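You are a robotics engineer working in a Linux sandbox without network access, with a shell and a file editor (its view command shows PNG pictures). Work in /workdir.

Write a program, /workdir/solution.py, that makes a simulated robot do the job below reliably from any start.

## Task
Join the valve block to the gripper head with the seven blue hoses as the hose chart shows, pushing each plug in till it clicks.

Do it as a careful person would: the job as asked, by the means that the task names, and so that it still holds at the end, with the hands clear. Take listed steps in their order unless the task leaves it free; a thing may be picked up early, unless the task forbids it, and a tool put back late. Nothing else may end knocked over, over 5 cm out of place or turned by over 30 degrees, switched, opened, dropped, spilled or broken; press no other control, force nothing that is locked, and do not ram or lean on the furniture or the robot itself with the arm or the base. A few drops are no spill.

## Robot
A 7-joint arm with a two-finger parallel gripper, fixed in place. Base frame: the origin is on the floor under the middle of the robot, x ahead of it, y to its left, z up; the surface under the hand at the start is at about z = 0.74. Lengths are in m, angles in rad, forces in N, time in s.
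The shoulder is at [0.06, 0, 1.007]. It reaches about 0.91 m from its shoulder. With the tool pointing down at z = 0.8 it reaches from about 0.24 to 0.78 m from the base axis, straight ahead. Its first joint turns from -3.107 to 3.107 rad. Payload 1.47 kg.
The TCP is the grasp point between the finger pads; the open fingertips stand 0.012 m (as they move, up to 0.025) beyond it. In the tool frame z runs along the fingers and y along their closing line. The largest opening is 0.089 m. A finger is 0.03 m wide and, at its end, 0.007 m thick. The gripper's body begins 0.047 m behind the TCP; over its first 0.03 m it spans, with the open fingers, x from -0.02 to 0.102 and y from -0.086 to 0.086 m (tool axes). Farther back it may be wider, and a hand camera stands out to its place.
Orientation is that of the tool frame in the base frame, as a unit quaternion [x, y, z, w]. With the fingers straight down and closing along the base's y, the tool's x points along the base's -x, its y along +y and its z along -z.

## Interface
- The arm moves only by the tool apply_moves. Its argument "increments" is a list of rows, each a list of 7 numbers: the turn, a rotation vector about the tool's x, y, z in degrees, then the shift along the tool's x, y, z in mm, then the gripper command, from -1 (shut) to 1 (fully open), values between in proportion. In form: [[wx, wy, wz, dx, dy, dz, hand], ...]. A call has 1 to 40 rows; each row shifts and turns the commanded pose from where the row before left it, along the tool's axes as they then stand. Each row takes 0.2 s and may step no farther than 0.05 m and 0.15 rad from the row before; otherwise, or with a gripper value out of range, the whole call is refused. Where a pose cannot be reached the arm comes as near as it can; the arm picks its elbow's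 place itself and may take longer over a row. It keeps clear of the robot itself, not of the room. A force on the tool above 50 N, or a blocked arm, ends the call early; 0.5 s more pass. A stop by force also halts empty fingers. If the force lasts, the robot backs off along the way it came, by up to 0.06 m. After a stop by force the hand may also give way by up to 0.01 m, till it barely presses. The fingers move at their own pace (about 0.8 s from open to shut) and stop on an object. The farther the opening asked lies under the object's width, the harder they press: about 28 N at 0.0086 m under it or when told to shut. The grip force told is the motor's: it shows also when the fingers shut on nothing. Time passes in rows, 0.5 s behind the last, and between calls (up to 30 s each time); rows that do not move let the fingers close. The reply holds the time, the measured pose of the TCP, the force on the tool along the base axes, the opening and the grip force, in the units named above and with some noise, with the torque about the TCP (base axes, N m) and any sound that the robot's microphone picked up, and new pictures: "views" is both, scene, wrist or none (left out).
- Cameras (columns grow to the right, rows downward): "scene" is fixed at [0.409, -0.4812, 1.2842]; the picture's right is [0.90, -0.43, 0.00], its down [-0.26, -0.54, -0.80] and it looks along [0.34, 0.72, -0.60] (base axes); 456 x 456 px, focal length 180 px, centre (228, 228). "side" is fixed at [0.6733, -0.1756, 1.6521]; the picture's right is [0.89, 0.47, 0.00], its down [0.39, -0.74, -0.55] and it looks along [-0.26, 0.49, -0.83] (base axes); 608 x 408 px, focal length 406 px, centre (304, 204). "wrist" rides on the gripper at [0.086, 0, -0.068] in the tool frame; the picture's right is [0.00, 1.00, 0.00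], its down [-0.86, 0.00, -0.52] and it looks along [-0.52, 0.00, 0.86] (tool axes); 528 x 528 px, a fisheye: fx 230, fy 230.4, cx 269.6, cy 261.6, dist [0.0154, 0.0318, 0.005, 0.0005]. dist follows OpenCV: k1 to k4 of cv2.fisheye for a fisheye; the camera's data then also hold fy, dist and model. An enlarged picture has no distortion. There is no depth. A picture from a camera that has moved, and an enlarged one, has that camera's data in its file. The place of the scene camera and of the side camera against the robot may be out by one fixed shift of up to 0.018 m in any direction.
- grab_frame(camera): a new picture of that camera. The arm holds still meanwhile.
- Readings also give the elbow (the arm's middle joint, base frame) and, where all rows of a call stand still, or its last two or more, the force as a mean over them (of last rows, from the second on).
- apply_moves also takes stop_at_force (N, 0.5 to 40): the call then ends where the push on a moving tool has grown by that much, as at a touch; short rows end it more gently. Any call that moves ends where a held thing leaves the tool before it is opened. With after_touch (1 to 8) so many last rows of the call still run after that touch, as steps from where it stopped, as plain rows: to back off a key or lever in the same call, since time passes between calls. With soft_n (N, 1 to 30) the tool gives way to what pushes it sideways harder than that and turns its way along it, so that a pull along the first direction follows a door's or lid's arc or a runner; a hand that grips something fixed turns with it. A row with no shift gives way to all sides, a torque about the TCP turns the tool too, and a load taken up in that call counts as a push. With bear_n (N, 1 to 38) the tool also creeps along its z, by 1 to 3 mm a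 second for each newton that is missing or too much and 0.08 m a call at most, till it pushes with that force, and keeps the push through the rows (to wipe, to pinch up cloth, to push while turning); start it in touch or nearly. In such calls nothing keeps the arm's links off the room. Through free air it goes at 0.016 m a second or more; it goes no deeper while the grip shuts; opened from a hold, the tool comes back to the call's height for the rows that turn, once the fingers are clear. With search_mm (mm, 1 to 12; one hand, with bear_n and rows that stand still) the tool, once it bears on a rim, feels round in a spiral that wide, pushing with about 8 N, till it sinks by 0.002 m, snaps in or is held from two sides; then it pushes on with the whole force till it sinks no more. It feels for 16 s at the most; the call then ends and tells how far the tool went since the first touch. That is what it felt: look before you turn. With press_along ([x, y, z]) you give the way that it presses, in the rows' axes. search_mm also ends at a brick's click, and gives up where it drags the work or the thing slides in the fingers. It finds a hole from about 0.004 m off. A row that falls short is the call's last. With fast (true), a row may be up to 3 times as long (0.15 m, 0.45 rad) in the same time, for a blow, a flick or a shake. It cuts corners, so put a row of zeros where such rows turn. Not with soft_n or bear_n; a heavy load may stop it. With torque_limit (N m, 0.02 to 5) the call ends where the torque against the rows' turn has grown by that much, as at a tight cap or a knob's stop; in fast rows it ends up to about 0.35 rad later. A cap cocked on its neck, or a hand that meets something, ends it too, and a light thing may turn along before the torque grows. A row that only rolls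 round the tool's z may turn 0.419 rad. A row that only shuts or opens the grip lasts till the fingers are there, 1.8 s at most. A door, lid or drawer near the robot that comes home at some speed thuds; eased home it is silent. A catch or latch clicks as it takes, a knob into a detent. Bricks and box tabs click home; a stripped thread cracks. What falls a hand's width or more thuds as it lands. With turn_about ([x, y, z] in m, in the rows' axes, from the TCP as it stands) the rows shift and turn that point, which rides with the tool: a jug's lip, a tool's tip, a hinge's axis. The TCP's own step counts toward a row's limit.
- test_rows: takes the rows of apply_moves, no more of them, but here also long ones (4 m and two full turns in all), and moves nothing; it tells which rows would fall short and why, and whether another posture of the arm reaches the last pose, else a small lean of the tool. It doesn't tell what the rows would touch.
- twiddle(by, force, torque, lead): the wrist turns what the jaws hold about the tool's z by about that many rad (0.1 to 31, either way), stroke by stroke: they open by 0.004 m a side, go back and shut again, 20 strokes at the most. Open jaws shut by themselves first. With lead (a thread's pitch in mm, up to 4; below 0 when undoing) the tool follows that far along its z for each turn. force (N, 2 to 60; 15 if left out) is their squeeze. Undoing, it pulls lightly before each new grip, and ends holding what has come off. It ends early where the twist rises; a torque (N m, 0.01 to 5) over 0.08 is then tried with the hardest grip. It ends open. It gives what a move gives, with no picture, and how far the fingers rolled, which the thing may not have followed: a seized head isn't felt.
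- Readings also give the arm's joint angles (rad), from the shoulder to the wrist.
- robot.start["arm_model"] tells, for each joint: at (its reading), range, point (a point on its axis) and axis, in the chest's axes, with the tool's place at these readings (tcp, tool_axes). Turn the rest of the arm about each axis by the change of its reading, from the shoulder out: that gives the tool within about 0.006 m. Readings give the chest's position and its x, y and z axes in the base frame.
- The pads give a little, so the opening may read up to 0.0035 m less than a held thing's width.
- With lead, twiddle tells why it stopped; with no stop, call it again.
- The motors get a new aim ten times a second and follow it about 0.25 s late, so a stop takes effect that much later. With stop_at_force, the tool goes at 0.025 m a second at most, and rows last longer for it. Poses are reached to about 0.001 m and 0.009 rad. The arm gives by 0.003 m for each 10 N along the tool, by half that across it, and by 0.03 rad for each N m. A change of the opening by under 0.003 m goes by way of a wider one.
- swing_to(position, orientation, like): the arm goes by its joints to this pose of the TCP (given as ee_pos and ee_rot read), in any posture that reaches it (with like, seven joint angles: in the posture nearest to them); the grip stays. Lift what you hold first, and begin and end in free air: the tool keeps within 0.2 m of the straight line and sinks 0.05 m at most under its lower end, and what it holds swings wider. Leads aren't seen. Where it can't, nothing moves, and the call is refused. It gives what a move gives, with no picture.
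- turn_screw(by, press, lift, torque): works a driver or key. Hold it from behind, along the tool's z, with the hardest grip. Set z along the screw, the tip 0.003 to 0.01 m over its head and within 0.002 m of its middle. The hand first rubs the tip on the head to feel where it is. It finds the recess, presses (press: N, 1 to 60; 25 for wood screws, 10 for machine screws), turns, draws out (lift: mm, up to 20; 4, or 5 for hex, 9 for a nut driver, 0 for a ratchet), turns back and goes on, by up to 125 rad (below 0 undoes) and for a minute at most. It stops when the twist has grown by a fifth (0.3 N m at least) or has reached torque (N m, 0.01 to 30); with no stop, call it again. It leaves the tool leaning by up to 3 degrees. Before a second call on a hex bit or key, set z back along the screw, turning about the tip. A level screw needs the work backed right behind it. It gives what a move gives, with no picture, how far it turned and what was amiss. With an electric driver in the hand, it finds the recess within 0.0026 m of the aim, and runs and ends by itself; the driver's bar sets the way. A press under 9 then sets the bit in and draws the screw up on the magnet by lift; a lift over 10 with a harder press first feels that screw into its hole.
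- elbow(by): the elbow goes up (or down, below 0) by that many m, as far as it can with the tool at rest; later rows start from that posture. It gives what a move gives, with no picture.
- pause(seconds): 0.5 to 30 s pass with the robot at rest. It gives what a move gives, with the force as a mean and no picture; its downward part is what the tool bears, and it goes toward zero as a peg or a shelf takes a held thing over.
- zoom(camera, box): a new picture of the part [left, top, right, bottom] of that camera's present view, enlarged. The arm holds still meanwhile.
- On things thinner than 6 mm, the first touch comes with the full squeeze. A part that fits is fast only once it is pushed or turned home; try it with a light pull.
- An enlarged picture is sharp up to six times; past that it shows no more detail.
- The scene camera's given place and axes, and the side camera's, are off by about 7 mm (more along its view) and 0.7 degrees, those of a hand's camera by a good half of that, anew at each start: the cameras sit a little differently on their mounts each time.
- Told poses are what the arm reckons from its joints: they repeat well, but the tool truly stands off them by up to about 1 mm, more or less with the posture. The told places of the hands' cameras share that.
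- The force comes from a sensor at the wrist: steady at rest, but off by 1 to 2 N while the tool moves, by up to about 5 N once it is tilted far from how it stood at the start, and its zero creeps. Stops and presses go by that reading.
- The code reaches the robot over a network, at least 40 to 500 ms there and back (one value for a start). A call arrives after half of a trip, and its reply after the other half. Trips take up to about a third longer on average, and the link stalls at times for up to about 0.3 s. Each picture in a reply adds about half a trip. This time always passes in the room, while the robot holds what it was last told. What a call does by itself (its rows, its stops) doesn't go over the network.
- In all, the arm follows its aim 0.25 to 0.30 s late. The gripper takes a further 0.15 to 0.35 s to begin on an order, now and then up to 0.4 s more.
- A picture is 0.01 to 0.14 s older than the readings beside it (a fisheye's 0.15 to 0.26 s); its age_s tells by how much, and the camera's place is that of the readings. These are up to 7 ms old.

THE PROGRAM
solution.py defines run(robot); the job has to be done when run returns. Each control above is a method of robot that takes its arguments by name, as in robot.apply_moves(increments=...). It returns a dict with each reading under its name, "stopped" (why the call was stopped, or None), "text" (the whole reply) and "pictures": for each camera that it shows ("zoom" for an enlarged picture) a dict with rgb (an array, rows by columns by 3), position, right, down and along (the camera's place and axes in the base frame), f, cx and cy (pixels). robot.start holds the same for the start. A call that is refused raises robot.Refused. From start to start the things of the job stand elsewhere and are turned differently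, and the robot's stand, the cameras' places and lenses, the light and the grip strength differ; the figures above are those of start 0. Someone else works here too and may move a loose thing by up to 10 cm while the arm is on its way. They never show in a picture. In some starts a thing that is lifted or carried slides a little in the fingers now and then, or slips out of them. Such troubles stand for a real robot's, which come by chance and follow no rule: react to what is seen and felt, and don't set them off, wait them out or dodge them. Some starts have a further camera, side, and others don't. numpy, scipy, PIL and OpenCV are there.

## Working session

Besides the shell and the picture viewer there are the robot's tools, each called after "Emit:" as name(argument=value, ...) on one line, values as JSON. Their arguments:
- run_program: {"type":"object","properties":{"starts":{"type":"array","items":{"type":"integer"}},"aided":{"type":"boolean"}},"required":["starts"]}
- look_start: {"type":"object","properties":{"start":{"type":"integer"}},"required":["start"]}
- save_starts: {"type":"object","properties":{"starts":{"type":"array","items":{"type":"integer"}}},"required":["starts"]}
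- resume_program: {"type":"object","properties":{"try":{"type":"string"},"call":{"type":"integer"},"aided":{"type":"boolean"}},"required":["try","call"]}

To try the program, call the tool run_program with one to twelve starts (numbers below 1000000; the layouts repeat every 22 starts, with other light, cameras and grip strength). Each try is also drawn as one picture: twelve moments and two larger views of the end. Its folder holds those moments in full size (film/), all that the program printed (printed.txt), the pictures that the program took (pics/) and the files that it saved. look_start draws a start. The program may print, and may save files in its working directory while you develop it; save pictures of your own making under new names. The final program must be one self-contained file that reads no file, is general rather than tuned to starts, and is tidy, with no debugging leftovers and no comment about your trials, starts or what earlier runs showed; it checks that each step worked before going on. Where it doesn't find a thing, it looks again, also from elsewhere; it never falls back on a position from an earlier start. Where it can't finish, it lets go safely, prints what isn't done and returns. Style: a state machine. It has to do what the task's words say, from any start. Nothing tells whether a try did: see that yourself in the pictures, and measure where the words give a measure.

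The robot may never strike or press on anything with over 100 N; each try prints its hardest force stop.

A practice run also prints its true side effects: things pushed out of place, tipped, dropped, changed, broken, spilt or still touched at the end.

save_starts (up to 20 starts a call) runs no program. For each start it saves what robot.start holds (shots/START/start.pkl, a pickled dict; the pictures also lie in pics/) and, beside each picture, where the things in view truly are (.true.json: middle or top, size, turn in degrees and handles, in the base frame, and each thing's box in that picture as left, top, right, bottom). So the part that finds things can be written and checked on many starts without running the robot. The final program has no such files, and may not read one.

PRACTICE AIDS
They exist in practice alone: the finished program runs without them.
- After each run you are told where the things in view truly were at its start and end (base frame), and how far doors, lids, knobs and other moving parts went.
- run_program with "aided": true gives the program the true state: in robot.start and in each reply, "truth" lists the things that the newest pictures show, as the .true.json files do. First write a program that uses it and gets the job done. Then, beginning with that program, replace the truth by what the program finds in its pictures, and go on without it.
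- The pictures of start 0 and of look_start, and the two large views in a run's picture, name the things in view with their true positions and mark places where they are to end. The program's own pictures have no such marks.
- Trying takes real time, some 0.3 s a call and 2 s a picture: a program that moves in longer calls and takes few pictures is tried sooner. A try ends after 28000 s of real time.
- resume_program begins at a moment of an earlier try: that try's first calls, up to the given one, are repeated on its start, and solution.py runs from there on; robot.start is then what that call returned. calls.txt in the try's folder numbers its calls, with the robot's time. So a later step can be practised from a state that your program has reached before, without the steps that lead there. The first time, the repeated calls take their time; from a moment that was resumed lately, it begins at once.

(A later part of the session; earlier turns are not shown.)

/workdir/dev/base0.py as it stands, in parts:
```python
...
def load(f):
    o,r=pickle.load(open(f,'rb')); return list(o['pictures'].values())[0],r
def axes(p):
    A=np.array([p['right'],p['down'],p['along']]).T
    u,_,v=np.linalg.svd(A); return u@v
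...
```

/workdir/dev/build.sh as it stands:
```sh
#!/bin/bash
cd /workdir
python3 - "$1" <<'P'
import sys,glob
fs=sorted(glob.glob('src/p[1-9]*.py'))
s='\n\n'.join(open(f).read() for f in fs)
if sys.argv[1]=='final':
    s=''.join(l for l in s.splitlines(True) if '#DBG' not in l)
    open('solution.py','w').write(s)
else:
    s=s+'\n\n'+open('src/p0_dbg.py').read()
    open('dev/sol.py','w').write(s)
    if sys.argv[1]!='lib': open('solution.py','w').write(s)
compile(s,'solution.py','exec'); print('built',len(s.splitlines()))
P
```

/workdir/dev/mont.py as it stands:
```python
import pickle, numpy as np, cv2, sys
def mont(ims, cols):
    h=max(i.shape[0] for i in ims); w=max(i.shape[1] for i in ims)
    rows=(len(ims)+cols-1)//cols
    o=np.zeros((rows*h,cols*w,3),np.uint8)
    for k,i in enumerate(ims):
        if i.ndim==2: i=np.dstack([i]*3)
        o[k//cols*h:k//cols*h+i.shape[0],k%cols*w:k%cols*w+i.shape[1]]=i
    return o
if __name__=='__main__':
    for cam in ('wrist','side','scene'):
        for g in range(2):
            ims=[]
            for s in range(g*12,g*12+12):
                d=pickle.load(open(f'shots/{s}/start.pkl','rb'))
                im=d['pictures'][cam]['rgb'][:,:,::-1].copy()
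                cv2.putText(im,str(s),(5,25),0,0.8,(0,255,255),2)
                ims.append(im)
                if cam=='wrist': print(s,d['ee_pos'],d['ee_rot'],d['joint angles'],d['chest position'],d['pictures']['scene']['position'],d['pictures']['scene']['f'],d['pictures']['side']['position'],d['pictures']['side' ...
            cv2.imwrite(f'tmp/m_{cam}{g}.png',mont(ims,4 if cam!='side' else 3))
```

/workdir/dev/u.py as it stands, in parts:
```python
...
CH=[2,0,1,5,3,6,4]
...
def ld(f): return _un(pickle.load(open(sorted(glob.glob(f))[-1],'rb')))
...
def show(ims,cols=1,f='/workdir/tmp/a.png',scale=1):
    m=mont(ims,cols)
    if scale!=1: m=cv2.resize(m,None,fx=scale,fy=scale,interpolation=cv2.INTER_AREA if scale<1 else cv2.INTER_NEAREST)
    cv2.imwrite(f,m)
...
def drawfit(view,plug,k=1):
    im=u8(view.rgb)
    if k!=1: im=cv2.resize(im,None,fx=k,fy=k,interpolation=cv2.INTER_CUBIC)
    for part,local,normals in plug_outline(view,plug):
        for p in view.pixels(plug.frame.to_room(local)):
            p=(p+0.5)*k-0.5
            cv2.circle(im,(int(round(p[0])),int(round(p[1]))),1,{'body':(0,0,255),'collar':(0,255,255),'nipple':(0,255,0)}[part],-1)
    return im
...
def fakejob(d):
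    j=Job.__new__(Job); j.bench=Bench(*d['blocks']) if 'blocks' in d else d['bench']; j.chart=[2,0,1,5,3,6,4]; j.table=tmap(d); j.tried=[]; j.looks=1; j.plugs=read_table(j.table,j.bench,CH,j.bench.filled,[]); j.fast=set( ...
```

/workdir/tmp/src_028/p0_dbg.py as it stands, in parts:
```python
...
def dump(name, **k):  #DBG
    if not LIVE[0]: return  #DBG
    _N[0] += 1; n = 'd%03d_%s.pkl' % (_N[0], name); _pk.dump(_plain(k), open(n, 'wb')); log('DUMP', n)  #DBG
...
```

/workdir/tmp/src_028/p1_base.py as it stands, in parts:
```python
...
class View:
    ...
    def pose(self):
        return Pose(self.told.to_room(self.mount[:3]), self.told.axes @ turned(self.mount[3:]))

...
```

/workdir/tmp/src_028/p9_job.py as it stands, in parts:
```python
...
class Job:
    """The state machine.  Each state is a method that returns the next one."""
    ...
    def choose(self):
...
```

View /workdir/runs/028_start2008/film.png

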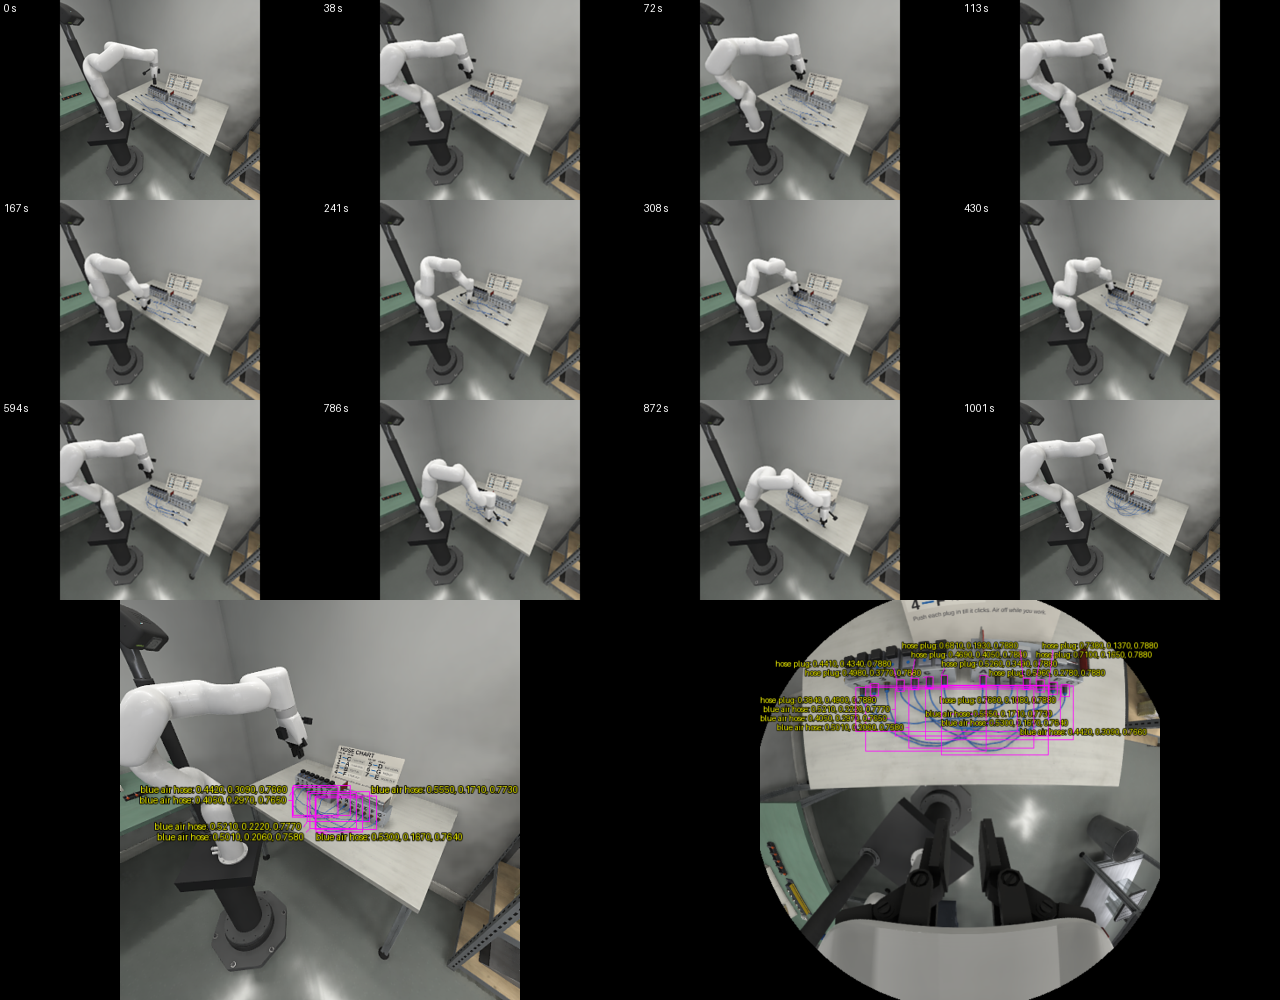

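```bash
cd /workdir && cat > dev/chk.py <<'E'
import sys,re,numpy as np
# stdin: lines "start x1 y1 x2 y2 ..." (mm)
for l in sys.stdin:
    w=l.split()
    if not w: continue
    p=np.array(w[1:],float).reshape(-1,2,2); q=p.reshape(-1,2)
    c=q.mean(0); u,s,v=np.linalg.svd(q-c); a=(q-c)@v[0]; off=(q-c)@v[1]
    if v[0][1]>0: a=-a
    # port coordinates: valves 0..240, head 340..580
    best=None
    for o in np.arange(0,241,40):
        r=a-a.min()+o
        if all(min(abs(x-y) for y in list(range(0,241,40))+list(range(340,581,40)))<3 for x in r):
            n=[str(int(round(x/40))+1) if x<290 else 'ABCDEFG'[int(round((x-340)/40))] for x in r]
            best=(best or [])+[sorted(''.join(sorted(n[i:i+2])) for i in range(0,len(n),2))]
    ok=[set(b)<=set('1C 2A 3B 4F 5D 6G 7E'.split()) for b in best or []]
    print(w[0],best,ok,'off line %.1f mm'%abs(off).max())
E
python3 dev/chk.py <<'E'
2000 561 -313 377 -497 618 -257 406 -469 589 -285 321 -554 731 -144 434 -440 646 -228 349 -525
2001 688 -45 476 -257 660 -73 391 -341 632 -101 448 -285 801 69 505 -228 773 41 561 -172
2002 526 420 709 236 384 561 596 349 497 448 766 179 356 589 653 292 441 504 738 208
2003 526 -349 342 -533 639 -235 427 -448 554 -320 285 -589 695 -179 399 -476 582 -292 370 -504
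2004 604 -271 392 -483 547 -327 335 -540 491 -384 307 -568 632 -243 420 -454 519 -356 250 -624
2005 568 105 568 -195 568 65 568 -315 568 25 568 -235 568 185 568 -115 568 265 568 -155
2006 476 -469 264 -681 589 -356 293 -653 420 -525 236 -709 505 -441 208 -738 448 -497 180 -766
2007 618 125 618 -135 618 325 618 25 618 165 618 -215 618 245 618 -175 618 205 618 -95
2008 498 377 766 108 384 490 596 278 526 349 710 165 441 434 738 137 469 405 681 193
2009 568 45 568 -375 568 125 568 -175 568 5 568 -295 568 -75 568 -335 568 -35 568 -415
2010 384 490 568 306 356 519 625 250 300 575 596 278 271 603 483 391 328 547 540 335
E
dev/build.sh dev; du -sh runs; df -h /workdir | tail -1
```

```text
2000 [['1C', '4F', '5D', '6G', '7E']] [True] off line 0.5 mm
2001 [['1C', '2A', '5D', '6G', '7E']] [True] off line 0.6 mm
2002 [['1C', '2A', '4F', '6G', '7E']] [True] off line 0.6 mm
2003 [['1C', '3B', '5D', '6G', '7E']] [True] off line 0.5 mm
2004 [['2A', '3B', '5D', '6G', '7E']] [True] off line 0.6 mm
2005 [['1C', '3B', '5D', '6G', '7E']] [True] off line 0.0 mm
2006 [['1C', '4F', '5D', '6G', '7E']] [True] off line 0.6 mm
2007 [['2A', '4F', '5D', '6G', '7E']] [True] off line 0.0 mm
2008 [['2A', '4F', '5D', '6G', '7E']] [True] off line 0.4 mm
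2009 [['2A', '4F', '5D', '6G', '7E']] [True] off line 0.0 mm
2010 [['2A', '3E', '4C', '5F', '6D'], ['3B', '4F', '5D', '6G', '7E']] [False, True] off line 0.4 mm
built 2113
24G	runs
/dev/vda        252G   26G   56G  32% /
```

Emit:
run_program(starts=[2005])

```text
start 2005: the program ran to its end; ended at 1004 s after 827 calls; force stops 0; side effects: none; picture: runs/029_start2005/film.png
truly, at the start (base frame, m): blue air hose middle [0.322, -0.124, 0.743]; hose plug middle [0.325, 0.149, 0.747], turned -1.0 degrees; hose plug middle [0.318, -0.398, 0.747], turned 179.0 degrees; blue air hose middle [0.344, 0.006, 0.743]; hose plug middle [0.344, 0.28, 0.747], turned 0.0 degrees; hose plug middle [0.344, -0.267, 0.747], turned 180.0 degrees; blue air hose middle [0.383, -0.06, 0.743]; hose plug middle [0.394, 0.213, 0.747], turned -3.0 degrees; hose plug middle [0.369, -0.333, 0.747], turned 177.0 degrees; blue air hose middle [0.358, 0.029, 0.745]; hose plug middle [0.302, 0.296, 0.747], turned 12.0 degrees; hose plug middle [0.403, -0.24, 0.747], turned -171.0 degrees; blue air hose middle [0.518, 0.081, 0.743]; hose plug middle [0.448, 0.343, 0.747], turned 15.0 degrees; hose plug middle [0.565, -0.185, 0.747], turned -163.0 degrees; blue air hose middle [0.484, 0.072, 0.744]
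truly, at the end (base frame, m): blue air hose middle [0.452, -0.061, 0.763]; hose plug middle [0.568, 0.105, 0.788], turned -90.0 degrees; hose plug middle [0.568, -0.195, 0.788], turned -91.0 degrees; blue air hose middle [0.465, -0.114, 0.768]; hose plug middle [0.568, 0.065, 0.788], turned -90.0 degrees; hose plug middle [0.568, -0.315, 0.788], turned -91.0 degrees; blue air hose middle [0.443, -0.116, 0.76]; hose plug middle [0.568, 0.025, 0.788], turned -90.0 degrees; hose plug middle [0.568, -0.235, 0.788], turned -90.0 degrees; blue air hose middle [0.457, 0.014, 0.762]; hose plug middle [0.568, 0.185, 0.788], turned -90.0 degrees; hose plug middle [0.568, -0.115, 0.788], turned -90.0 degrees; blue air hose middle [0.485, 0.056, 0.761]; hose plug middle [0.568, 0.265, 0.788], turned -90.0 degrees; hose plug middle [0.568, -0.155, 0.788], turned -90.0 degrees; blue air hose middle [0.448, 0.071, 0.759]
Chart: 1-C, 2-A, 3-B, 4-F, 5-D, 6-G, 7-E
Trying anew: the fingers did not get round the plug
Trying anew: the fingers did not get round the plug
Trying anew: the fingers did not get round the plug
Trying anew: the fingers did not get round the plug
Trying anew: the fingers did not get round the plug
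Trying anew: the fingers did not get round the plug
Trying anew: the fingers did not get round the plug
Trying anew: the fingers did not get round the plug
Trying anew: the fingers did not get round the plug
Trying anew: the fingers did not get round the plug
Trying anew: the fingers did not get round the plug
All seven hoses are joined as the chart shows; every plug held a light pull.
```

```bash
cd /workdir && grep -B6 "TROUBLE" runs/029_start2005/log.txt | grep -v DUMP | cut -c1-190 | head -90
```

```text
  315 hover fit 0.8118 [ 0.0006 -0.0022 -0.0003] [-0.5592 -0.9393]
  315 grip 0.5443 0.0260 [ 0. -7.] 0.0013
  316    . 214.1000 [0.4907 0.1737 0.8135] F [-0.08  0.48 -0.08] w 0.0255 [ 0.5  0.3 -0.2  2.1  0.1  0.8 -1.4]   
  317    . 215.8000 [0.4916 0.1712 0.7865] F [-0.2  0.2 -0.2] w 0.0255 [ 0.5  0.4 -0.2  2.1  0.1  0.8 -1.4]   
  319    . 217.4000 [0.4917 0.1729 0.7713] F [-0.7  0.4  1.6] w 0.0260 [ 0.6  0.4 -0.2  2.1  0.1  0.7 -1.4]   stopped in row 1: the force on the tool changed by as much as was aske
  319 TROUBLE the fingers did not get round the plug 
--
  338 hover fit 0.8652 [ 0.0002 -0.0024 -0.0002] [-0.6453 -0.8574]
  339 grip 0.5443 0.0260 [-0. -7.] 0.0013
  340    . 234.3000 [0.4852 0.1949 0.8142] F [-0.01  0.21 -0.16] w 0.0255 [ 0.1  0.2  0.3  2.2 -0.1  0.7 -1.2]   
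  341    . 236.6000 [0.4921 0.1716 0.7867] F [ 0.   0.4 -0.1] w 0.0255 [ 0.1  0.4  0.3  2.1 -0.1  0.8 -1.2]   
  344    . 238.3000 [0.4919 0.1721 0.7711] F [-0.2  0.4  1.5] w 0.0255 [ 0.1  0.4  0.3  2.1 -0.1  0.7 -1.2]   stopped in row 1: the force on the tool changed by as much as was aske
  344 TROUBLE the fingers did not get round the plug 
--
  364 hover fit 0.8328 [ 0.0012 -0.0018  0.0004] [-0.394  -0.2641]
  364 grip 0.5443 0.0260 [ 0. -7.] 0.0013
  365    . 255.3000 [0.4835 0.2085 0.8141] F [ 0.11  0.33 -0.17] w 0.0255 [ 0.5  0.2 -0.1  2.2  0.   0.7 -1.2]   
  366    . 257.8000 [0.492  0.1719 0.7866] F [-0.1  0.5 -0.1] w 0.0255 [ 0.4  0.3 -0.1  2.1  0.1  0.8 -1.4]   
  369    . 259.4000 [0.4925 0.1711 0.7713] F [0.  0.4 1.2] w 0.0255 [ 0.5  0.4 -0.1  2.1  0.1  0.7 -1.4]   stopped in row 1: the force on the tool changed by as much as was aske
  369 TROUBLE the fingers did not get round the plug 
--
  990 hover fit 0.8073 [ 0.0001 -0.0031 -0.0003] [ 0.9863 -2.1035]
  990 grip 0.3443 0.0200 [0. 7.] 0.0013
  991    . 644.8000 [ 0.3193 -0.3253  0.8116] F [ 0.09  0.07 -0.21] w 0.0196 [-0.9  0.1  0.   2.4  0.   0.6  0.8]   
  992    . 646.7000 [ 0.3243 -0.3081  0.7862] F [0.  0.3 0. ] w 0.0196 [-0.9  0.2  0.   2.4 -0.1  0.7  0.9]   
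  994    . 648.1000 [ 0.3249 -0.3083  0.7747] F [-0.1  0.9  1.2] w 0.0196 [-0.9  0.2  0.   2.4 -0.2  0.6  1. ]   stopped in row 1: the force on the tool changed by as much as was aske
  994 TROUBLE the fingers did not get round the plug 
--
 1012 hover fit 0.8260 [-0.     -0.0018  0.0014] [1.1147 6.3526]
 1012 grip 0.0656 0.0200 [7. 0.] 0.0013
 1013    . 661.8000 [ 0.3223 -0.3026  0.8137] F [-0.09  0.35 -0.06] w 0.0196 [-0.9  0.   0.1  2.6 -0.2  0.5  1. ]   
 1014    . 663.5000 [ 0.3211 -0.3045  0.7856] F [-0.1  0.4 -0.1] w 0.0196 [-0.9  0.1  0.   2.6 -0.3  0.4  1. ]   
 1016    . 665.1000 [ 0.3215 -0.3043  0.7715] F [-0.4  0.8  0.9] w 0.0196 [-0.9  0.1  0.   2.6 -0.3  0.4  1.1]   stopped in row 1: the force on the tool changed by as much as was aske
 1016 TROUBLE the fingers did not get round the plug 
--
 1037 two views 0.8114 [ 0.0001 -0.0032  0.0002] [ 0.733  -1.4488] 0.8053
 1037 grip -0.0165 0.0200 [5.5512 0.    ] 0.0013
 1039    . 682.2000 [ 0.3216 -0.3017  0.8132] F [-0.2   0.28  0.05] w 0.0196 [-0.9  0.   0.   2.6 -0.2  0.5  1. ]   
 1040    . 683.9000 [ 0.3208 -0.3051  0.785 ] F [0.  0.5 0.1] w 0.0196 [-0.9  0.1  0.   2.6 -0.2  0.4  1. ]   
 1043    . 685.4000 [ 0.3218 -0.3059  0.7714] F [-0.4  0.9  1. ] w 0.0196 [-0.9  0.1  0.   2.6 -0.2  0.4  1. ]   stopped in row 1: the force on the tool changed by as much as was aske
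 1043 TROUBLE the fingers did not get round the plug 
--
 1060 hover fit 0.8354 [-0.0003 -0.0024 -0.0007] [ 1.0133 -1.0953]
 1060 grip 0.0656 0.0200 [ 7. -0.] 0.0013
 1062    . 698.9000 [ 0.3218 -0.2998  0.8143] F [-0.24  0.5   0.04] w 0.0196 [-1.  -0.   0.2  2.6 -0.4  0.4  1.2]   
 1063    . 700.6000 [ 0.3209 -0.3056  0.7851] F [-0.1  0.4 -0.1] w 0.0196 [-1.   0.1  0.2  2.6 -0.3  0.4  1. ]   
 1065    . 702.1000 [ 0.322  -0.3043  0.7715] F [-0.1  0.4 -0.1] w 0.0196 [-1.   0.1  0.1  2.6 -0.3  0.4  1.1]   stopped in row 1: the force on the tool changed by as much as was aske
 1065 TROUBLE the fingers did not get round the plug 
--
 1085 hover fit 0.8254 [-0.0003 -0.0034  0.0008] [ 0.8384 -0.1804]
 1085 grip 0.1000 0.0200 [0. 0.] 0.0013
 1086    . 717.2000 [ 0.3179 -0.3397  0.8118] F [-0.05  0.15 -0.22] w 0.0196 [-0.9  0.1 -0.   2.4  0.   0.6  0.8]   
 1088    . 719.5000 [ 0.3213 -0.3077  0.7844] F [ 0.   0.1 -0.2] w 0.0196 [-0.9  0.1  0.   2.5 -0.   0.5  0.8]   
 1090    . 721.0000 [ 0.3215 -0.3072  0.771 ] F [-0.1  0.5  0.5] w 0.0196 [-0.9  0.2  0.   2.5  0.   0.5  0.8]   stopped in row 1: the force on the tool changed by as much as was aske
 1090 TROUBLE the fingers did not get round the plug 
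--
 1109 hover fit 0.8281 [-0.0007 -0.0028 -0.0003] [ 0.8227 -1.9627]
 1110 grip 0.1000 0.0200 [0. 0.] 0.0013
 1111    . 736.0000 [ 0.3205 -0.3228  0.8136] F [-0.35  0.42  0.05] w 0.0196 [-0.9  0.   0.1  2.5 -0.3  0.5  1.1]   
 1113    . 737.9000 [ 0.3209 -0.3077  0.7843] F [-0.2  0.2 -0.2] w 0.0196 [-1.   0.1  0.1  2.5 -0.   0.5  0.8]   
 1115    . 739.5000 [ 0.3202 -0.3072  0.77  ] F [-0.3  0.1 -0.2] w 0.0196 [-1.   0.2  0.1  2.5 -0.   0.5  0.8]   stopped in row 1: the force on the tool changed by as much as was aske
 1115 TROUBLE the fingers did not get round the plug 
--
 1142 two views 0.7626 [ 0.0001 -0.0043  0.0011] [-0.1346  0.8034] 0.7777
 1142 grip -0.0165 0.0200 [ 7.8034 -0.    ] 0.0013
 1144    . 758.0000 [ 0.3179 -0.3007  0.8146] F [-0.08  0.17 -0.28] w 0.0196 [-0.5 -0.  -0.4  2.7 -0.   0.4  0.8]   
 1145    . 759.8000 [ 0.3211 -0.3047  0.7859] F [-0.1  0.2 -0.1] w 0.0196 [-0.4  0.1 -0.4  2.6 -0.2  0.4  1. ]   
 1148    . 761.3000 [ 0.3215 -0.3051  0.7709] F [-0.5  0.4  0.7] w 0.0196 [-0.4  0.2 -0.4  2.6 -0.1  0.3  1. ]   stopped in row 1: the force on the tool changed by as much as was aske
 1148 TROUBLE the fingers did not get round the plug 
--
 1170 hover fit 0.8041 [ 0.0001 -0.0035 -0.0005] [ 0.9563 -1.3413]
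 1170 grip 0.0656 0.0200 [7. 0.] 0.0013
 1172    . 775.5000 [ 0.3242 -0.3014  0.8152] F [-0.19  0.56 -0.01] w 0.0196 [-0.4  0.1 -0.4  2.5 -0.3  0.6  1.1]   
 1173    . 777.2000 [ 0.3202 -0.3047  0.7858] F [-0.3  0.4  0. ] w 0.0196 [-0.5  0.1 -0.4  2.6 -0.1  0.4  0.9]   
 1176    . 778.8000 [ 0.3219 -0.3043  0.7709] F [-0.5  0.5  0.3] w 0.0196 [-0.5  0.1 -0.3  2.6 -0.1  0.3  0.9]   stopped in row 1: the force on the tool changed by as much as was aske
 1176 TROUBLE the fingers did not get round the plug 
```

```bash
cd /workdir && grep "mount" runs/029_start2005/log.txt; grep -B7 "TROUBLE" runs/029_start2005/log.txt | grep DUMP; grep "hover fit" runs/029_start2005/log.txt | cut -c1-80 | head -30; cat dev/u.py | head -60
```

```text
   29 mount [-0.0029  0.0014  0.0033  0.0036  0.0012 -0.    ] [16, 16] shoulder [-0.0226  0.5159  0.267 ]
  315 DUMP d020_hover.pkl
  339 DUMP d023_hover.pkl
  364 DUMP d026_hover.pkl
  990 DUMP d065_hover.pkl
 1012 DUMP d068_hover.pkl
 1037 DUMP d071_hover.pkl
 1060 DUMP d074_hover.pkl
 1085 DUMP d077_hover.pkl
 1109 DUMP d080_hover.pkl
 1142 DUMP d083_hover.pkl
 1170 DUMP d086_hover.pkl
   50 hover fit 0.9113 [ 0.0007 -0.0024  0.    ] [-0.3873 -0.1272]
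  156 hover fit 0.8705 [ 0.0008 -0.0025 -0.0012] [-0.3015  0.097 ]
  214 hover fit 0.8680 [ 0.0004 -0.0015 -0.0002] [-0.2238  0.4523]
  252 hover fit 0.8631 [ 0.0006 -0.0023 -0.0004] [-0.3908 -0.5189]
  315 hover fit 0.8118 [ 0.0006 -0.0022 -0.0003] [-0.5592 -0.9393]
  338 hover fit 0.8652 [ 0.0002 -0.0024 -0.0002] [-0.6453 -0.8574]
  364 hover fit 0.8328 [ 0.0012 -0.0018  0.0004] [-0.394  -0.2641]
  387 hover fit 0.7850 [ 0.0011 -0.0021 -0.0001] [-0.5062 -0.6122]
  446 hover fit 0.8404 [ 0.001  -0.0026 -0.    ] [-0.3171 -0.2377]
  500 hover fit 0.8865 [ 0.0009 -0.0032  0.0002] [-0.3742  0.3597]
  557 hover fit 0.8636 [ 0.0011 -0.0037 -0.0005] [-0.4043 -2.378 ]
  660 hover fit 0.7992 [ 0.0003 -0.003   0.0005] [ 0.5052 -1.8492]
  703 hover fit 0.8762 [ 0.0001 -0.0025 -0.0024] [ 0.449  -3.2379]
  768 hover fit 0.8556 [ 0.0005 -0.0026 -0.0003] [ 0.2994 -1.2333]
  837 hover fit 0.7860 [-0.0003 -0.0023 -0.0017] [-0.4078 -3.0084]
  915 hover fit 0.7687 [ 0.0005 -0.0029  0.0029] [0.8903 7.7748]
  990 hover fit 0.8073 [ 0.0001 -0.0031 -0.0003] [ 0.9863 -2.1035]
 1012 hover fit 0.8260 [-0.     -0.0018  0.0014] [1.1147 6.3526]
 1034 hover fit 0.8237 [ 0.0002 -0.0028  0.0015] [1.138  6.4185]
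 1060 hover fit 0.8354 [-0.0003 -0.0024 -0.0007] [ 1.0133 -1.0953]
 1085 hover fit 0.8254 [-0.0003 -0.0034  0.0008] [ 0.8384 -0.1804]
 1109 hover fit 0.8281 [-0.0007 -0.0028 -0.0003] [ 0.8227 -1.9627]
 1137 hover fit 0.8026 [ 0.0001 -0.0044  0.0019] [0.4411 7.0005]
 1170 hover fit 0.8041 [ 0.0001 -0.0035 -0.0005] [ 0.9563 -1.3413]
 1262 hover fit 0.8190 [ 0.0002 -0.0028  0.    ] [ 0.1562 -0.6575]
 1333 hover fit 0.8370 [ 0.     -0.0033  0.0001] [ 0.5702 -0.9149]
 1386 hover fit 0.8164 [ 0.     -0.0027  0.0006] [-0.1855 -0.27  ]
 1464 hover fit 0.7895 [-0.001  -0.0028  0.0022] [0.2679 7.2868]
 1548 hover fit 0.8976 [ 0.     -0.003  -0.0017] [ 1.1042 -2.5897]
import sys,pickle,glob,json,time
sys.path.insert(0,'/workdir/dev')
import sol
from sol import *
from mont import mont
CH=[2,0,1,5,3,6,4]
def _un(o):
    if isinstance(o,(list,tuple)): return type(o)(_un(v) for v in o)
    if isinstance(o,dict):
        d={k:_un(v) for k,v in o.items() if k!='__c'}
        if '__c' in o:
            c=getattr(sol,o['__c']); x=c.__new__(c); x.__dict__.update(d); return x
        return d
    return o
def ld(f): return _un(pickle.load(open(sorted(glob.glob(f))[-1],'rb')))
def old(f,mount=None):
    o,r=pickle.load(open(f,'rb')); return View(list(o['pictures'].values())[0],np.zeros(6) if mount is None else mount)
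def u8(i):
    i=np.clip(i,0,255).astype(np.uint8)
    return np.ascontiguousarray(i[:,:,::-1]) if i.ndim==3 else np.dstack([i]*3)
def show(ims,cols=1,f='/workdir/tmp/a.png',scale=1):
    m=mont(ims,cols)
    if scale!=1: m=cv2.resize(m,None,fx=scale,fy=scale,interpolation=cv2.INTER_AREA if scale<1 else cv2.INTER_NEAREST)
    cv2.imwrite(f,m)
def txt(im,s,p=(3,14),c=(0,255,255),k=0.5): cv2.putText(im,str(s),(int(p[0]),int(p[1])),0,k,c,1); return im
def rd(s): return sorted(glob.glob('/workdir/runs/008_start%d'%s)+glob.glob('/workdir/runs/009_start%d'%s)+glob.glob('/workdir/runs/010_start%d'%s))[-1]
def drawfit(view,plug,k=1):
    im=u8(view.rgb)
    if k!=1: im=cv2.resize(im,None,fx=k,fy=k,interpolation=cv2.INTER_CUBIC)
    for part,local,normals in plug_outline(view,plug):
        for p in view.pixels(plug.frame.to_room(local)):
            p=(p+0.5)*k-0.5
            cv2.circle(im,(int(round(p[0])),int(round(p[1]))),1,{'body':(0,0,255),'collar':(0,255,255),'nipple':(0,255,0)}[part],-1)
    return im
def tmap(d):
    b=d['bench']; return TableMap(d['views'],Grid.around(b.spot(0,0.16,TABLE_Z+0.003),b.right,-b.inward,1.1,0.44,0.0005))
def drawmap(m,ps=(),paths=()):
    im=u8(m.image*190)
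    cols=[(0,0,255),(0,200,0),(0,200,255),(255,0,255),(255,255,0),(0,120,255),(255,255,255),(0,0,0)]
    for k,p in enumerate(paths):
        if p is not None: cv2.polylines(im,[np.round(p).astype(np.int32)],False,cols[k%8],2)
    for k,p in enumerate(ps):
        a,b=m.cells(p.at(np.array([-0.0215,0.0215]))).astype(int).tolist()
        cv2.arrowedLine(im,a,b,(0,255,255),2); cv2.putText(im,str(k),(b[0]-10,b[1]-18),0,0.9,(0,0,160),2)
    return im
def overpic(f):
    d=ld(f); m=tmap(d); ps=read_table(m,d['bench'],CH,d['bench'].filled,[])
    return drawmap(m,ps,[m.cells(p.hose) for k,p in enumerate(ps) if p.mate is None or ps.index(p.mate)>k])
def fakejob(d):
    j=Job.__new__(Job); j.bench=Bench(*d['blocks']) if 'blocks' in d else d['bench']; j.chart=[2,0,1,5,3,6,4]; j.table=tmap(d); j.tried=[]; j.looks=1; j.plugs=read_table(j.table,j.bench,CH,j.bench.filled,[]); j.fast=set(j.bench.filled); return j
```

```bash
cd /workdir && dev/build.sh lib; cd dev && python3 - <<'E'
from u import *
ims=[]
for k in ('020','026','068','077'):
    d=ld('/workdir/runs/029_start2005/d%s_hover.pkl'%k)
    ims.append(drawfit(d['views'][0],d['seen']))
show(ims,2)
E
cd /workdir; for f in runs/027_* runs/020_* runs/029*; do echo $f $(grep " mount" $f/log.txt | cut -c7-80) $(grep "hover fit" $f/log.txt | sed 's/[][]/ /g' | awk '{x+=$5;y+=$6;z+=$7;n++} END{printf "%.1f %.1f %.1f",1000*x/n,1000*y/n,1000*z/n}'); done
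```

```text
built 2113
runs/027_start1000 mount [-0. -0.0014 0.0039 -0.0034 -0.0011 -0.0016] [16, 14] shoulder 0.7 0.1 0.2
runs/027_start1027 mount [-0.0031 -0.0036 0.0011 0.0008 -0.0062 -0.002 ] [16, 8] shoulder [ -0.1 0.1 -0.7
runs/027_start990 mount [-0.0018 0.0004 -0.0014 0.0008 0.0031 0.0016] [16, 16] shoulder 1.0 0.0 -0.3
runs/027_start991 mount [-0.0033 -0.0011 -0.0045 -0. 0.0063 -0.0009] [16, 16] shoulder 0.9 -0.3 -0.1
runs/027_start992 mount [-0.0027 0.0015 -0.0034 0.0002 -0.0048 0.0013] [16, 14] shoulder -0.0 0.4 -0.6
runs/027_start993 mount [ 0.0005 -0.0025 0.0051 0.0023 -0.0044 0.0005] [16, 15] shoulder -0.1 -0.3 0.4
runs/027_start994 mount [ 0.0021 0.0006 -0.0044 -0.0024 0.0032 -0.0029] [15, 16] shoulder 1.2 -0.3 -0.2
runs/027_start995 mount [ 0.0012 -0.0014 -0.0014 -0.0003 -0.0023 0.0005] [16, 16] shoulder 0.3 -0.0 -0.3
runs/027_start996 mount [-0.0045 0.0011 0.0024 0.0012 -0.0015 0.0033] [15, 13] shoulder 1.5 -1.2 -0.4
runs/027_start997 mount [-0.0015 0.0017 -0.0095 -0.0012 -0.0057 -0.0011] [13, 16] shoulder -0.3 0.3 -0.2
runs/027_start998 mount [ 0.0014 0.0012 -0.0114 0.0054 -0.0033 0.0011] [16, 16] shoulder 0.3 0.6 -0.5
runs/027_start999 mount [ 0.0014 -0.0009 -0.0011 -0.0005 -0.0046 -0.0051] [16, 16] shoulder -0.4 -0.2 -0.5
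runs/020_start107 mount [ 0.0029 0.0054 0.005 -0.0013 -0.0042 -0.0048] [14, 14] shoulder -0.6 0.6 0.3
runs/020_start108 mount [-0.0018 0.0023 0.0033 -0.0056 0.0099 0.0036] [12, 16] shoulder -0.3 -1.1 -0.3
runs/020_start66 mount [ 0.0032 0.0036 -0.005 0.0027 0.0012 0.0014] [16, 16] shoulder 0.0 0.0 -0.4
runs/020_start69 mount [-0.0012 -0.0037 0.0041 0.0033 0.002 0.0034] [16, 16] shoulder 0.5 0.5 0.4
runs/020_start70 mount [ 0.0011 -0.005 -0.008 0.0047 0.001 0.0001] [14, 16] shoulder 0.4 -0.3 -0.8
runs/020_start71 mount [ 0.0003 0.0029 -0.0039 0.0002 0.0014 0.0007] [16, 16] shoulder -0.0 -0.2 -0.6
runs/020_start73 mount [-0.002 -0.0007 -0.0101 0.0032 -0.0044 -0.0055] [14, 16] shoulder 0.3 0.5 -0.6
runs/020_start75 mount [ 0.0024 0.0007 0.0003 0.0026 -0.005 -0.0057] [16, 16] shoulder 0.2 0.7 -0.3
runs/020_start78 mount [-0.0019 0.0016 0.0015 0.0055 -0.0002 0.0056] [16, 16] shoulder 1.5 -0.5 -0.1
runs/020_start81 mount [ 0.0029 0.0013 -0.0045 -0.0022 -0.0031 0.0041] [15, 16] shoulder -0.5 1.0 -0.7
runs/020_start84 mount [-0.0023 0.004 -0.002 0.0034 -0.005 -0.002 ] [16, 15] shoulder 0.6 0.9 -0.3
runs/020_start87 mount [ 0.0012 0.0026 -0.003 -0.0054 0.0002 0.0028] [15, 15] shoulder 0.5 1.5 -1.0
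runs/029_start2005 mount [-0.0029 0.0014 0.0033 0.0036 0.0012 -0. ] [16, 16] shoulder 0.3 -2.7 0.1
```

View /workdir/tmp/a.png

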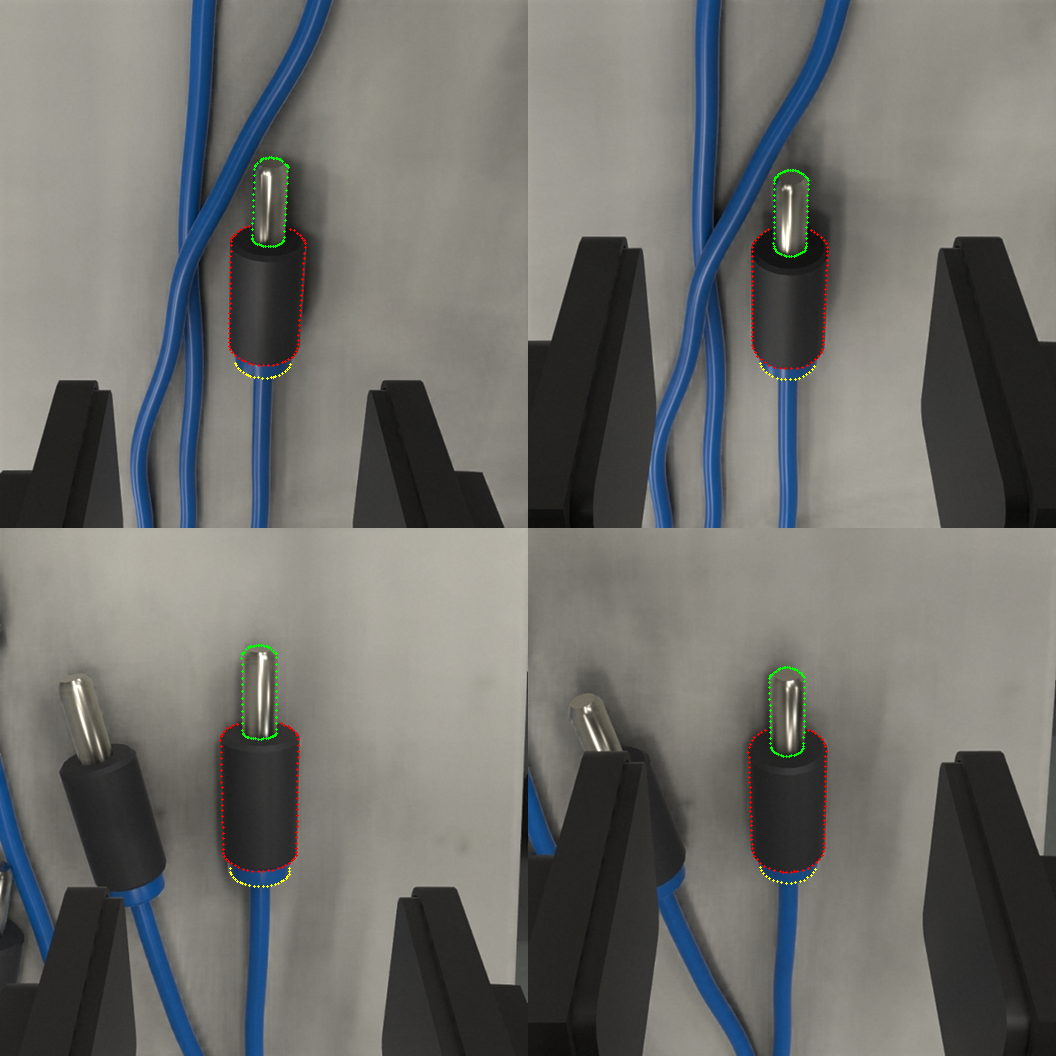

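```bash
cd /workdir/dev && cat > t30.py <<'E'
from u import *
import multiprocessing as mp
def one(f):
    try:
        d=ld(f); j=fakejob(d)
    except Exception as e: return None
    class T: pass
    return f,j.bench,j.plugs,j.table.eye
if __name__=='__main__':
    fs=sorted(glob.glob('/workdir/runs/027_*/d*_over.pkl'))[::2]+sorted(glob.glob('/workdir/runs/029_*/d*_over.pkl'))
    with mp.Pool(6) as p: r=[x for x in p.map(one,fs) if x]
    pickle.dump(r,open('/workdir/tmp/tables.pkl','wb')); print(len(r))
E
nproc; time OMP_NUM_THREADS=1 OPENBLAS_NUM_THREADS=1 python3 t30.py
cat > t31.py <<'E'
from u import *
import multiprocessing as mp
def one(x):
    f,bench,plugs,eye=x
    j=Job.__new__(Job); j.bench=bench; j.chart=CH; j.tried=[]; j.looks=3; j.plugs=plugs; j.fast=set(bench.filled); j.grip=None
    s=j.choose(); g=j.grip
    return '%s %s %s'%(f[14:-9],s.__name__, g and '%s c%.2f o%.3f %s'%(np.round(g.pose.p,3),g.cost,g.opening,np.round(np.degrees(np.arcsin(g.pose.axes[2,:2])))+0))
if __name__=='__main__':
    r=pickle.load(open('/workdir/tmp/tables.pkl','rb'))
    with mp.Pool(6) as p: print('\n'.join(p.map(one,r)))
E
time OMP_NUM_THREADS=1 OPENBLAS_NUM_THREADS=1 python3 t31.py > ../tmp/ch_old.txt; awk '{print $2}' ../tmp/ch_old.txt | sort | uniq -c
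```

```text
2
plugs 7 7 [(1.0, 0.81), (1.0, 0.8)]
plugs 7 7 [(0.99, 0.79), (0.99, 0.79)]
plugs 7 7 [(1.0, 0.83), (0.98, 0.79)]
plugs 8 6 [(0.99, 0.81), (0.99, 0.81)]
plugs 9 5 [(0.98, 0.84), (1.0, 0.74)]
plugs 11 3 [(1.0, 0.83), (1.0, 0.8)]
plugs 12 2 [(1.0, 0.85), (1.0, 0.84)]
plugs 10 4 [(0.98, 0.72), (0.98, 0.67)]
plugs 11 3 [(0.98, 0.69), (0.97, 0.68)]
plugs 13 1 [(0.98, 0.72)]
plugs 0 14 [(0.99, 0.73), (0.94, 0.45)]
plugs 1 13 [(0.99, 0.7), (0.98, 0.69)]
plugs 2 12 [(1.0, 0.66), (0.97, 0.72)]
plugs 3 11 [(1.0, 0.72), (0.91, 0.69)]
plugs 12 2 [(1.0, 0.76), (1.0, 0.73)]
plugs 14 0 []
plugs 0 14 [(0.98, 0.73), (0.91, 0.7)]
plugs 1 13 [(0.93, 0.73), (0.91, 0.67)]
plugs 2 12 [(0.93, 0.67), (1.0, 0.54)]
plugs 4 10 [(0.97, 0.68), (0.92, 0.7)]
plugs 5 9 [(0.96, 0.69), (0.91, 0.7)]
plugs 7 7 [(0.98, 0.57), (0.99, 0.48)]
plugs 7 7 [(0.98, 0.57), (0.91, 0.64)]
plugs 9 5 [(0.95, 0.7), (0.98, 0.55)]
plugs 9 5 [(0.99, 0.68), (0.99, 0.59)]
plugs 10 4 [(0.97, 0.65), (0.97, 0.62)]
plugs 11 3 [(1.0, 0.66), (0.98, 0.65)]
plugs 13 1 [(0.99, 0.86)]
plugs 2 12 [(0.98, 0.79), (0.96, 0.8)]
plugs 3 11 [(0.95, 0.79), (1.0, 0.63)]
plugs 5 9 [(1.0, 0.77), (0.91, 0.52)]
plugs 7 7 [(0.96, 0.81), (0.91, 0.69)]
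plugs 7 7 [(1.0, 0.71), (0.9, 0.73)]
plugs 8 6 [(0.99, 0.81), (0.89, 0.78)]
plugs 9 5 [(1.0, 0.79), (0.97, 0.81)]
plugs 8 6 [(0.99, 0.82), (0.97, 0.85)]
plugs 10 4 [(0.95, 0.88), (1.0, 0.78)]
plugs 12 2 [(0.99, 0.82), (0.99, 0.8)]
plugs 13 1 [(0.99, 0.81)]
plugs 14 0 []
plugs 0 14 [(0.99, 0.73), (0.95, 0.59)]
plugs 2 12 [(0.95, 0.79), (0.95, 0.65)]
plugs 2 12 [(0.99, 0.78), (0.98, 0.79)]
plugs 4 10 [(1.0, 0.78), (0.99, 0.78)]
plugs 6 8 [(1.0, 0.76), (1.0, 0.74)]
plugs 7 7 [(1.0, 0.69), (0.99, 0.69)]
plugs 7 7 [(1.0, 0.75), (0.99, 0.76)]
plugs 8 6 [(0.99, 0.7), (0.91, 0.63)]
plugs 8 6 [(0.99, 0.75), (1.0, 0.61)]
plugs 7 7 [(0.99, 0.75), (0.96, 0.67)]
plugs 8 6 [(1.0, 0.74), (0.96, 0.71)]
plugs 9 5 [(1.0, 0.74), (0.96, 0.71)]
plugs 9 5 [(1.0, 0.71), (0.95, 0.72)]
plugs 10 4 [(0.99, 0.74), (0.99, 0.71)]
plugs 10 4 [(1.0, 0.75), (1.0, 0.71)]
plugs 10 4 [(1.0, 0.75), (0.98, 0.75)]
plugs 0 14 [(0.96, 0.77), (0.94, 0.68)]
plugs 2 12 [(1.0, 0.75), (0.95, 0.82)]
plugs 3 11 [(1.0, 0.74), (1.0, 0.72)]
plugs 5 9 [(0.98, 0.8), (0.99, 0.73)]
plugs 7 7 [(1.0, 0.77), (0.99, 0.78)]
plugs 7 7 [(0.98, 0.77), (0.99, 0.75)]
plugs 8 6 [(1.0, 0.75), (0.93, 0.76)]
plugs 5 9 [(0.99, 0.74), (0.99, 0.75)]
plugs 7 7 [(0.99, 0.76), (1.0, 0.74)]
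plugs 7 7 [(0.99, 0.73), (0.91, 0.78)]
plugs 9 5 [(1.0, 0.73), (0.91, 0.76)]
plugs 10 4 [(1.0, 0.75), (0.98, 0.76)]
plugs 10 4 [(1.0, 0.77), (0.98, 0.79)]
plugs 11 3 [(1.0, 0.74), (0.98, 0.75)]
plugs 14 0 []
plugs 0 14 [(1.0, 0.76), (1.0, 0.74)]
plugs 1 13 [(1.0, 0.76), (1.0, 0.75)]
plugs 2 12 [(1.0, 0.73), (1.0, 0.69)]
plugs 3 11 [(1.0, 0.75), (1.0, 0.74)]
plugs 5 9 [(0.96, 0.81), (1.0, 0.72)]
plugs 7 7 [(1.0, 0.75), (1.0, 0.75)]
plugs 3 11 [(0.98, 0.73), (0.92, 0.68)]
plugs 3 11 [(0.98, 0.74), (0.91, 0.65)]
plugs 4 10 [(1.0, 0.73), (0.98, 0.75)]
plugs 5 9 [(1.0, 0.7), (0.98, 0.75)]
plugs 6 8 [(1.0, 0.71), (0.97, 0.74)]
plugs 7 7 [(1.0, 0.75), (0.98, 0.73)]
plugs 7 7 [(0.97, 0.73), (0.95, 0.65)]
plugs 5 9 [(1.0, 0.73), (0.99, 0.7)]
plugs 7 7 [(0.99, 0.73), (0.94, 0.75)]
plugs 8 6 [(1.0, 0.75), (1.0, 0.73)]
plugs 10 4 [(0.99, 0.77), (0.99, 0.75)]
plugs 11 3 [(0.99, 0.75), (1.0, 0.72)]
plugs 13 1 [(1.0, 0.78)]
plugs 0 14 [(1.0, 0.76), (0.96, 0.79)]
plugs 3 11 [(0.96, 0.77), (0.95, 0.74)]
plugs 5 9 [(0.94, 0.78), (0.95, 0.74)]
plugs 7 7 [(0.95, 0.76), (0.94, 0.76)]
plugs 8 6 [(1.0, 0.68), (0.94, 0.76)]
plugs 9 5 [(0.99, 0.77), (0.94, 0.73)]
plugs 10 4 [(1.0, 0.77), (0.96, 0.79)]
plugs 10 4 [(1.0, 0.74), (1.0, 0.72)]
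plugs 9 5 [(0.99, 0.8), (1.0, 0.68)]
plugs 10 4 [(1.0, 0.81), (1.0, 0.78)]
plugs 12 2 [(1.0, 0.8), (0.99, 0.81)]
plugs 14 0 []
plugs 1 13 [(1.0, 0.57), (0.95, 0.63)]
plugs 3 11 [(1.0, 0.59), (0.97, 0.58)]
plugs 5 9 [(0.98, 0.65), (0.97, 0.56)]
plugs 11 3 [(1.0, 0.73), (0.99, 0.7)]
plugs 11 3 [(1.0, 0.76), (0.99, 0.74)]
plugs 12 2 [(0.99, 0.81), (0.99, 0.71)]
plugs 13 1 [(0.99, 0.72)]
plugs 14 0 []
plugs 9 5 [(0.99, 0.77), (1.0, 0.68)]
plugs 11 3 [(1.0, 0.81), (1.0, 0.78)]
plugs 13 1 [(1.0, 0.8)]
plugs 0 14 [(1.0, 0.8), (0.98, 0.79)]
plugs 2 12 [(1.0, 0.78), (1.0, 0.68)]
plugs 3 11 [(0.99, 0.79), (0.99, 0.75)]
plugs 5 9 [(1.0, 0.76), (1.0, 0.76)]
plugs 13 1 [(1.0, 0.73)]
plugs 0 14 [(0.96, 0.83), (1.0, 0.75)]
plugs 2 12 [(1.0, 0.76), (0.96, 0.83)]
plugs 3 11 [(1.0, 0.76), (0.95, 0.82)]
plugs 4 10 [(0.99, 0.78), (0.98, 0.73)]
plugs 6 8 [(0.97, 0.86), (0.99, 0.81)]
plugs 7 7 [(1.0, 0.78), (1.0, 0.77)]
plugs 8 6 [(0.99, 0.8), (1.0, 0.74)]
plugs 8 6 [(1.0, 0.75), (1.0, 0.72)]
plugs 10 4 [(1.0, 0.79), (1.0, 0.78)]
plugs 12 2 [(1.0, 0.82), (1.0, 0.76)]
plugs 13 1 [(0.99, 0.82)]
plugs 13 1 [(1.0, 0.81)]
plugs 0 14 [(0.97, 0.82), (0.99, 0.78)]
plugs 0 14 [(1.0, 0.73), (0.96, 0.43)]
plugs 1 13 [(1.0, 0.75), (0.95, 0.42)]
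plugs 1 13 [(0.99, 0.72), (0.91, 0.6)]
plugs 2 12 [(0.98, 0.73), (0.91, 0.64)]
plugs 2 12 [(1.0, 0.71), (0.91, 0.6)]
plugs 3 11 [(0.98, 0.71), (0.91, 0.64)]
plugs 3 11 [(0.99, 0.73), (0.91, 0.61)]
plugs 9 5 [(1.0, 0.78), (1.0, 0.76)]
plugs 10 4 [(1.0, 0.78), (1.0, 0.76)]
plugs 12 2 [(1.0, 0.82), (1.0, 0.77)]
plugs 14 0 []
plugs 1 13 [(1.0, 0.74), (1.0, 0.72)]
plugs 3 11 [(1.0, 0.74), (0.99, 0.73)]
plugs 4 10 [(1.0, 0.72), (1.0, 0.71)]
plugs 14 0 []
plugs 1 13 [(0.98, 0.72), (0.95, 0.64)]
plugs 3 11 [(0.97, 0.74), (0.95, 0.65)]
plugs 5 9 [(0.95, 0.71), (0.94, 0.65)]
plugs 6 8 [(0.94, 0.69), (0.94, 0.61)]
plugs 8 6 [(0.97, 0.71), (1.0, 0.61)]
plugs 9 5 [(0.96, 0.72), (0.97, 0.68)]
plugs 7 7 [(0.92, 0.71), (0.94, 0.43)]
plugs 7 7 [(0.96, 0.72), (0.97, 0.61)]
plugs 8 6 [(0.96, 0.67), (0.94, 0.71)]
plugs 9 5 [(0.95, 0.72), (0.95, 0.68)]
plugs 10 4 [(0.97, 0.65), (0.93, 0.72)]
plugs 11 3 [(0.95, 0.73), (0.96, 0.67)]
plugs 12 2 [(0.99, 0.82), (0.99, 0.74)]
plugs 10 4 [(1.0, 0.73), (0.99, 0.71)]
plugs 10 4 [(1.0, 0.73), (0.99, 0.69)]
plugs 10 4 [(1.0, 0.73), (1.0, 0.73)]
plugs 10 4 [(1.0, 0.73), (0.99, 0.73)]
plugs 10 4 [(0.99, 0.7), (1.0, 0.69)]
plugs 10 4 [(1.0, 0.75), (0.99, 0.69)]
plugs 10 4 [(0.99, 0.75), (1.0, 0.67)]
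166
      1 
      4 1
     11 2
      5 3
     14 4
     10 5
      8 6
     10 7
     22 A
     13 B
     13 C
     22 D
      9 E
      8 F
      9 G
      1 [-0.0026
      1 [-0.1168
      1 [-0.1382
      1 [-0.1741
      1 [-0.1755
      1 [-0.2062
      1 [-0.2087
      3 [-0.2088
      1 [-0.2245
      1 [-0.3205
      1 [0.0292
      1 [0.1043
      1 [0.1168
      1 [0.124
      1 [0.1367
      1 [0.137
      1 [0.1398
      1 [0.1441
      1 [0.1465
      1 [0.154
      1 [0.1556
      1 [0.1562
      1 [0.1577
      1 [0.1612
      2 [0.1613
      1 [0.1631
      1 [0.1633
      1 [0.1654
      1 [0.1768
      1 [0.1794
      1 [0.1795
      1 [0.1843
      1 [0.1868
      1 [0.2148
      1 [0.2171
      1 [0.2218
      1 [0.2447
      1 [0.2459
      1 [0.2919
      1 [0.2954
      1 [0.3369
      1 [0.3475
      1 [0.3745
      7 finish
      1 look
     14 rake
      1 shift_by_hose
     31 shift_by_plug
    112 take
real	1m45.467s
user	3m4.068s
sys	0m21.912s

real	0m27.912s
user	0m53.782s
sys	0m0.193s
```

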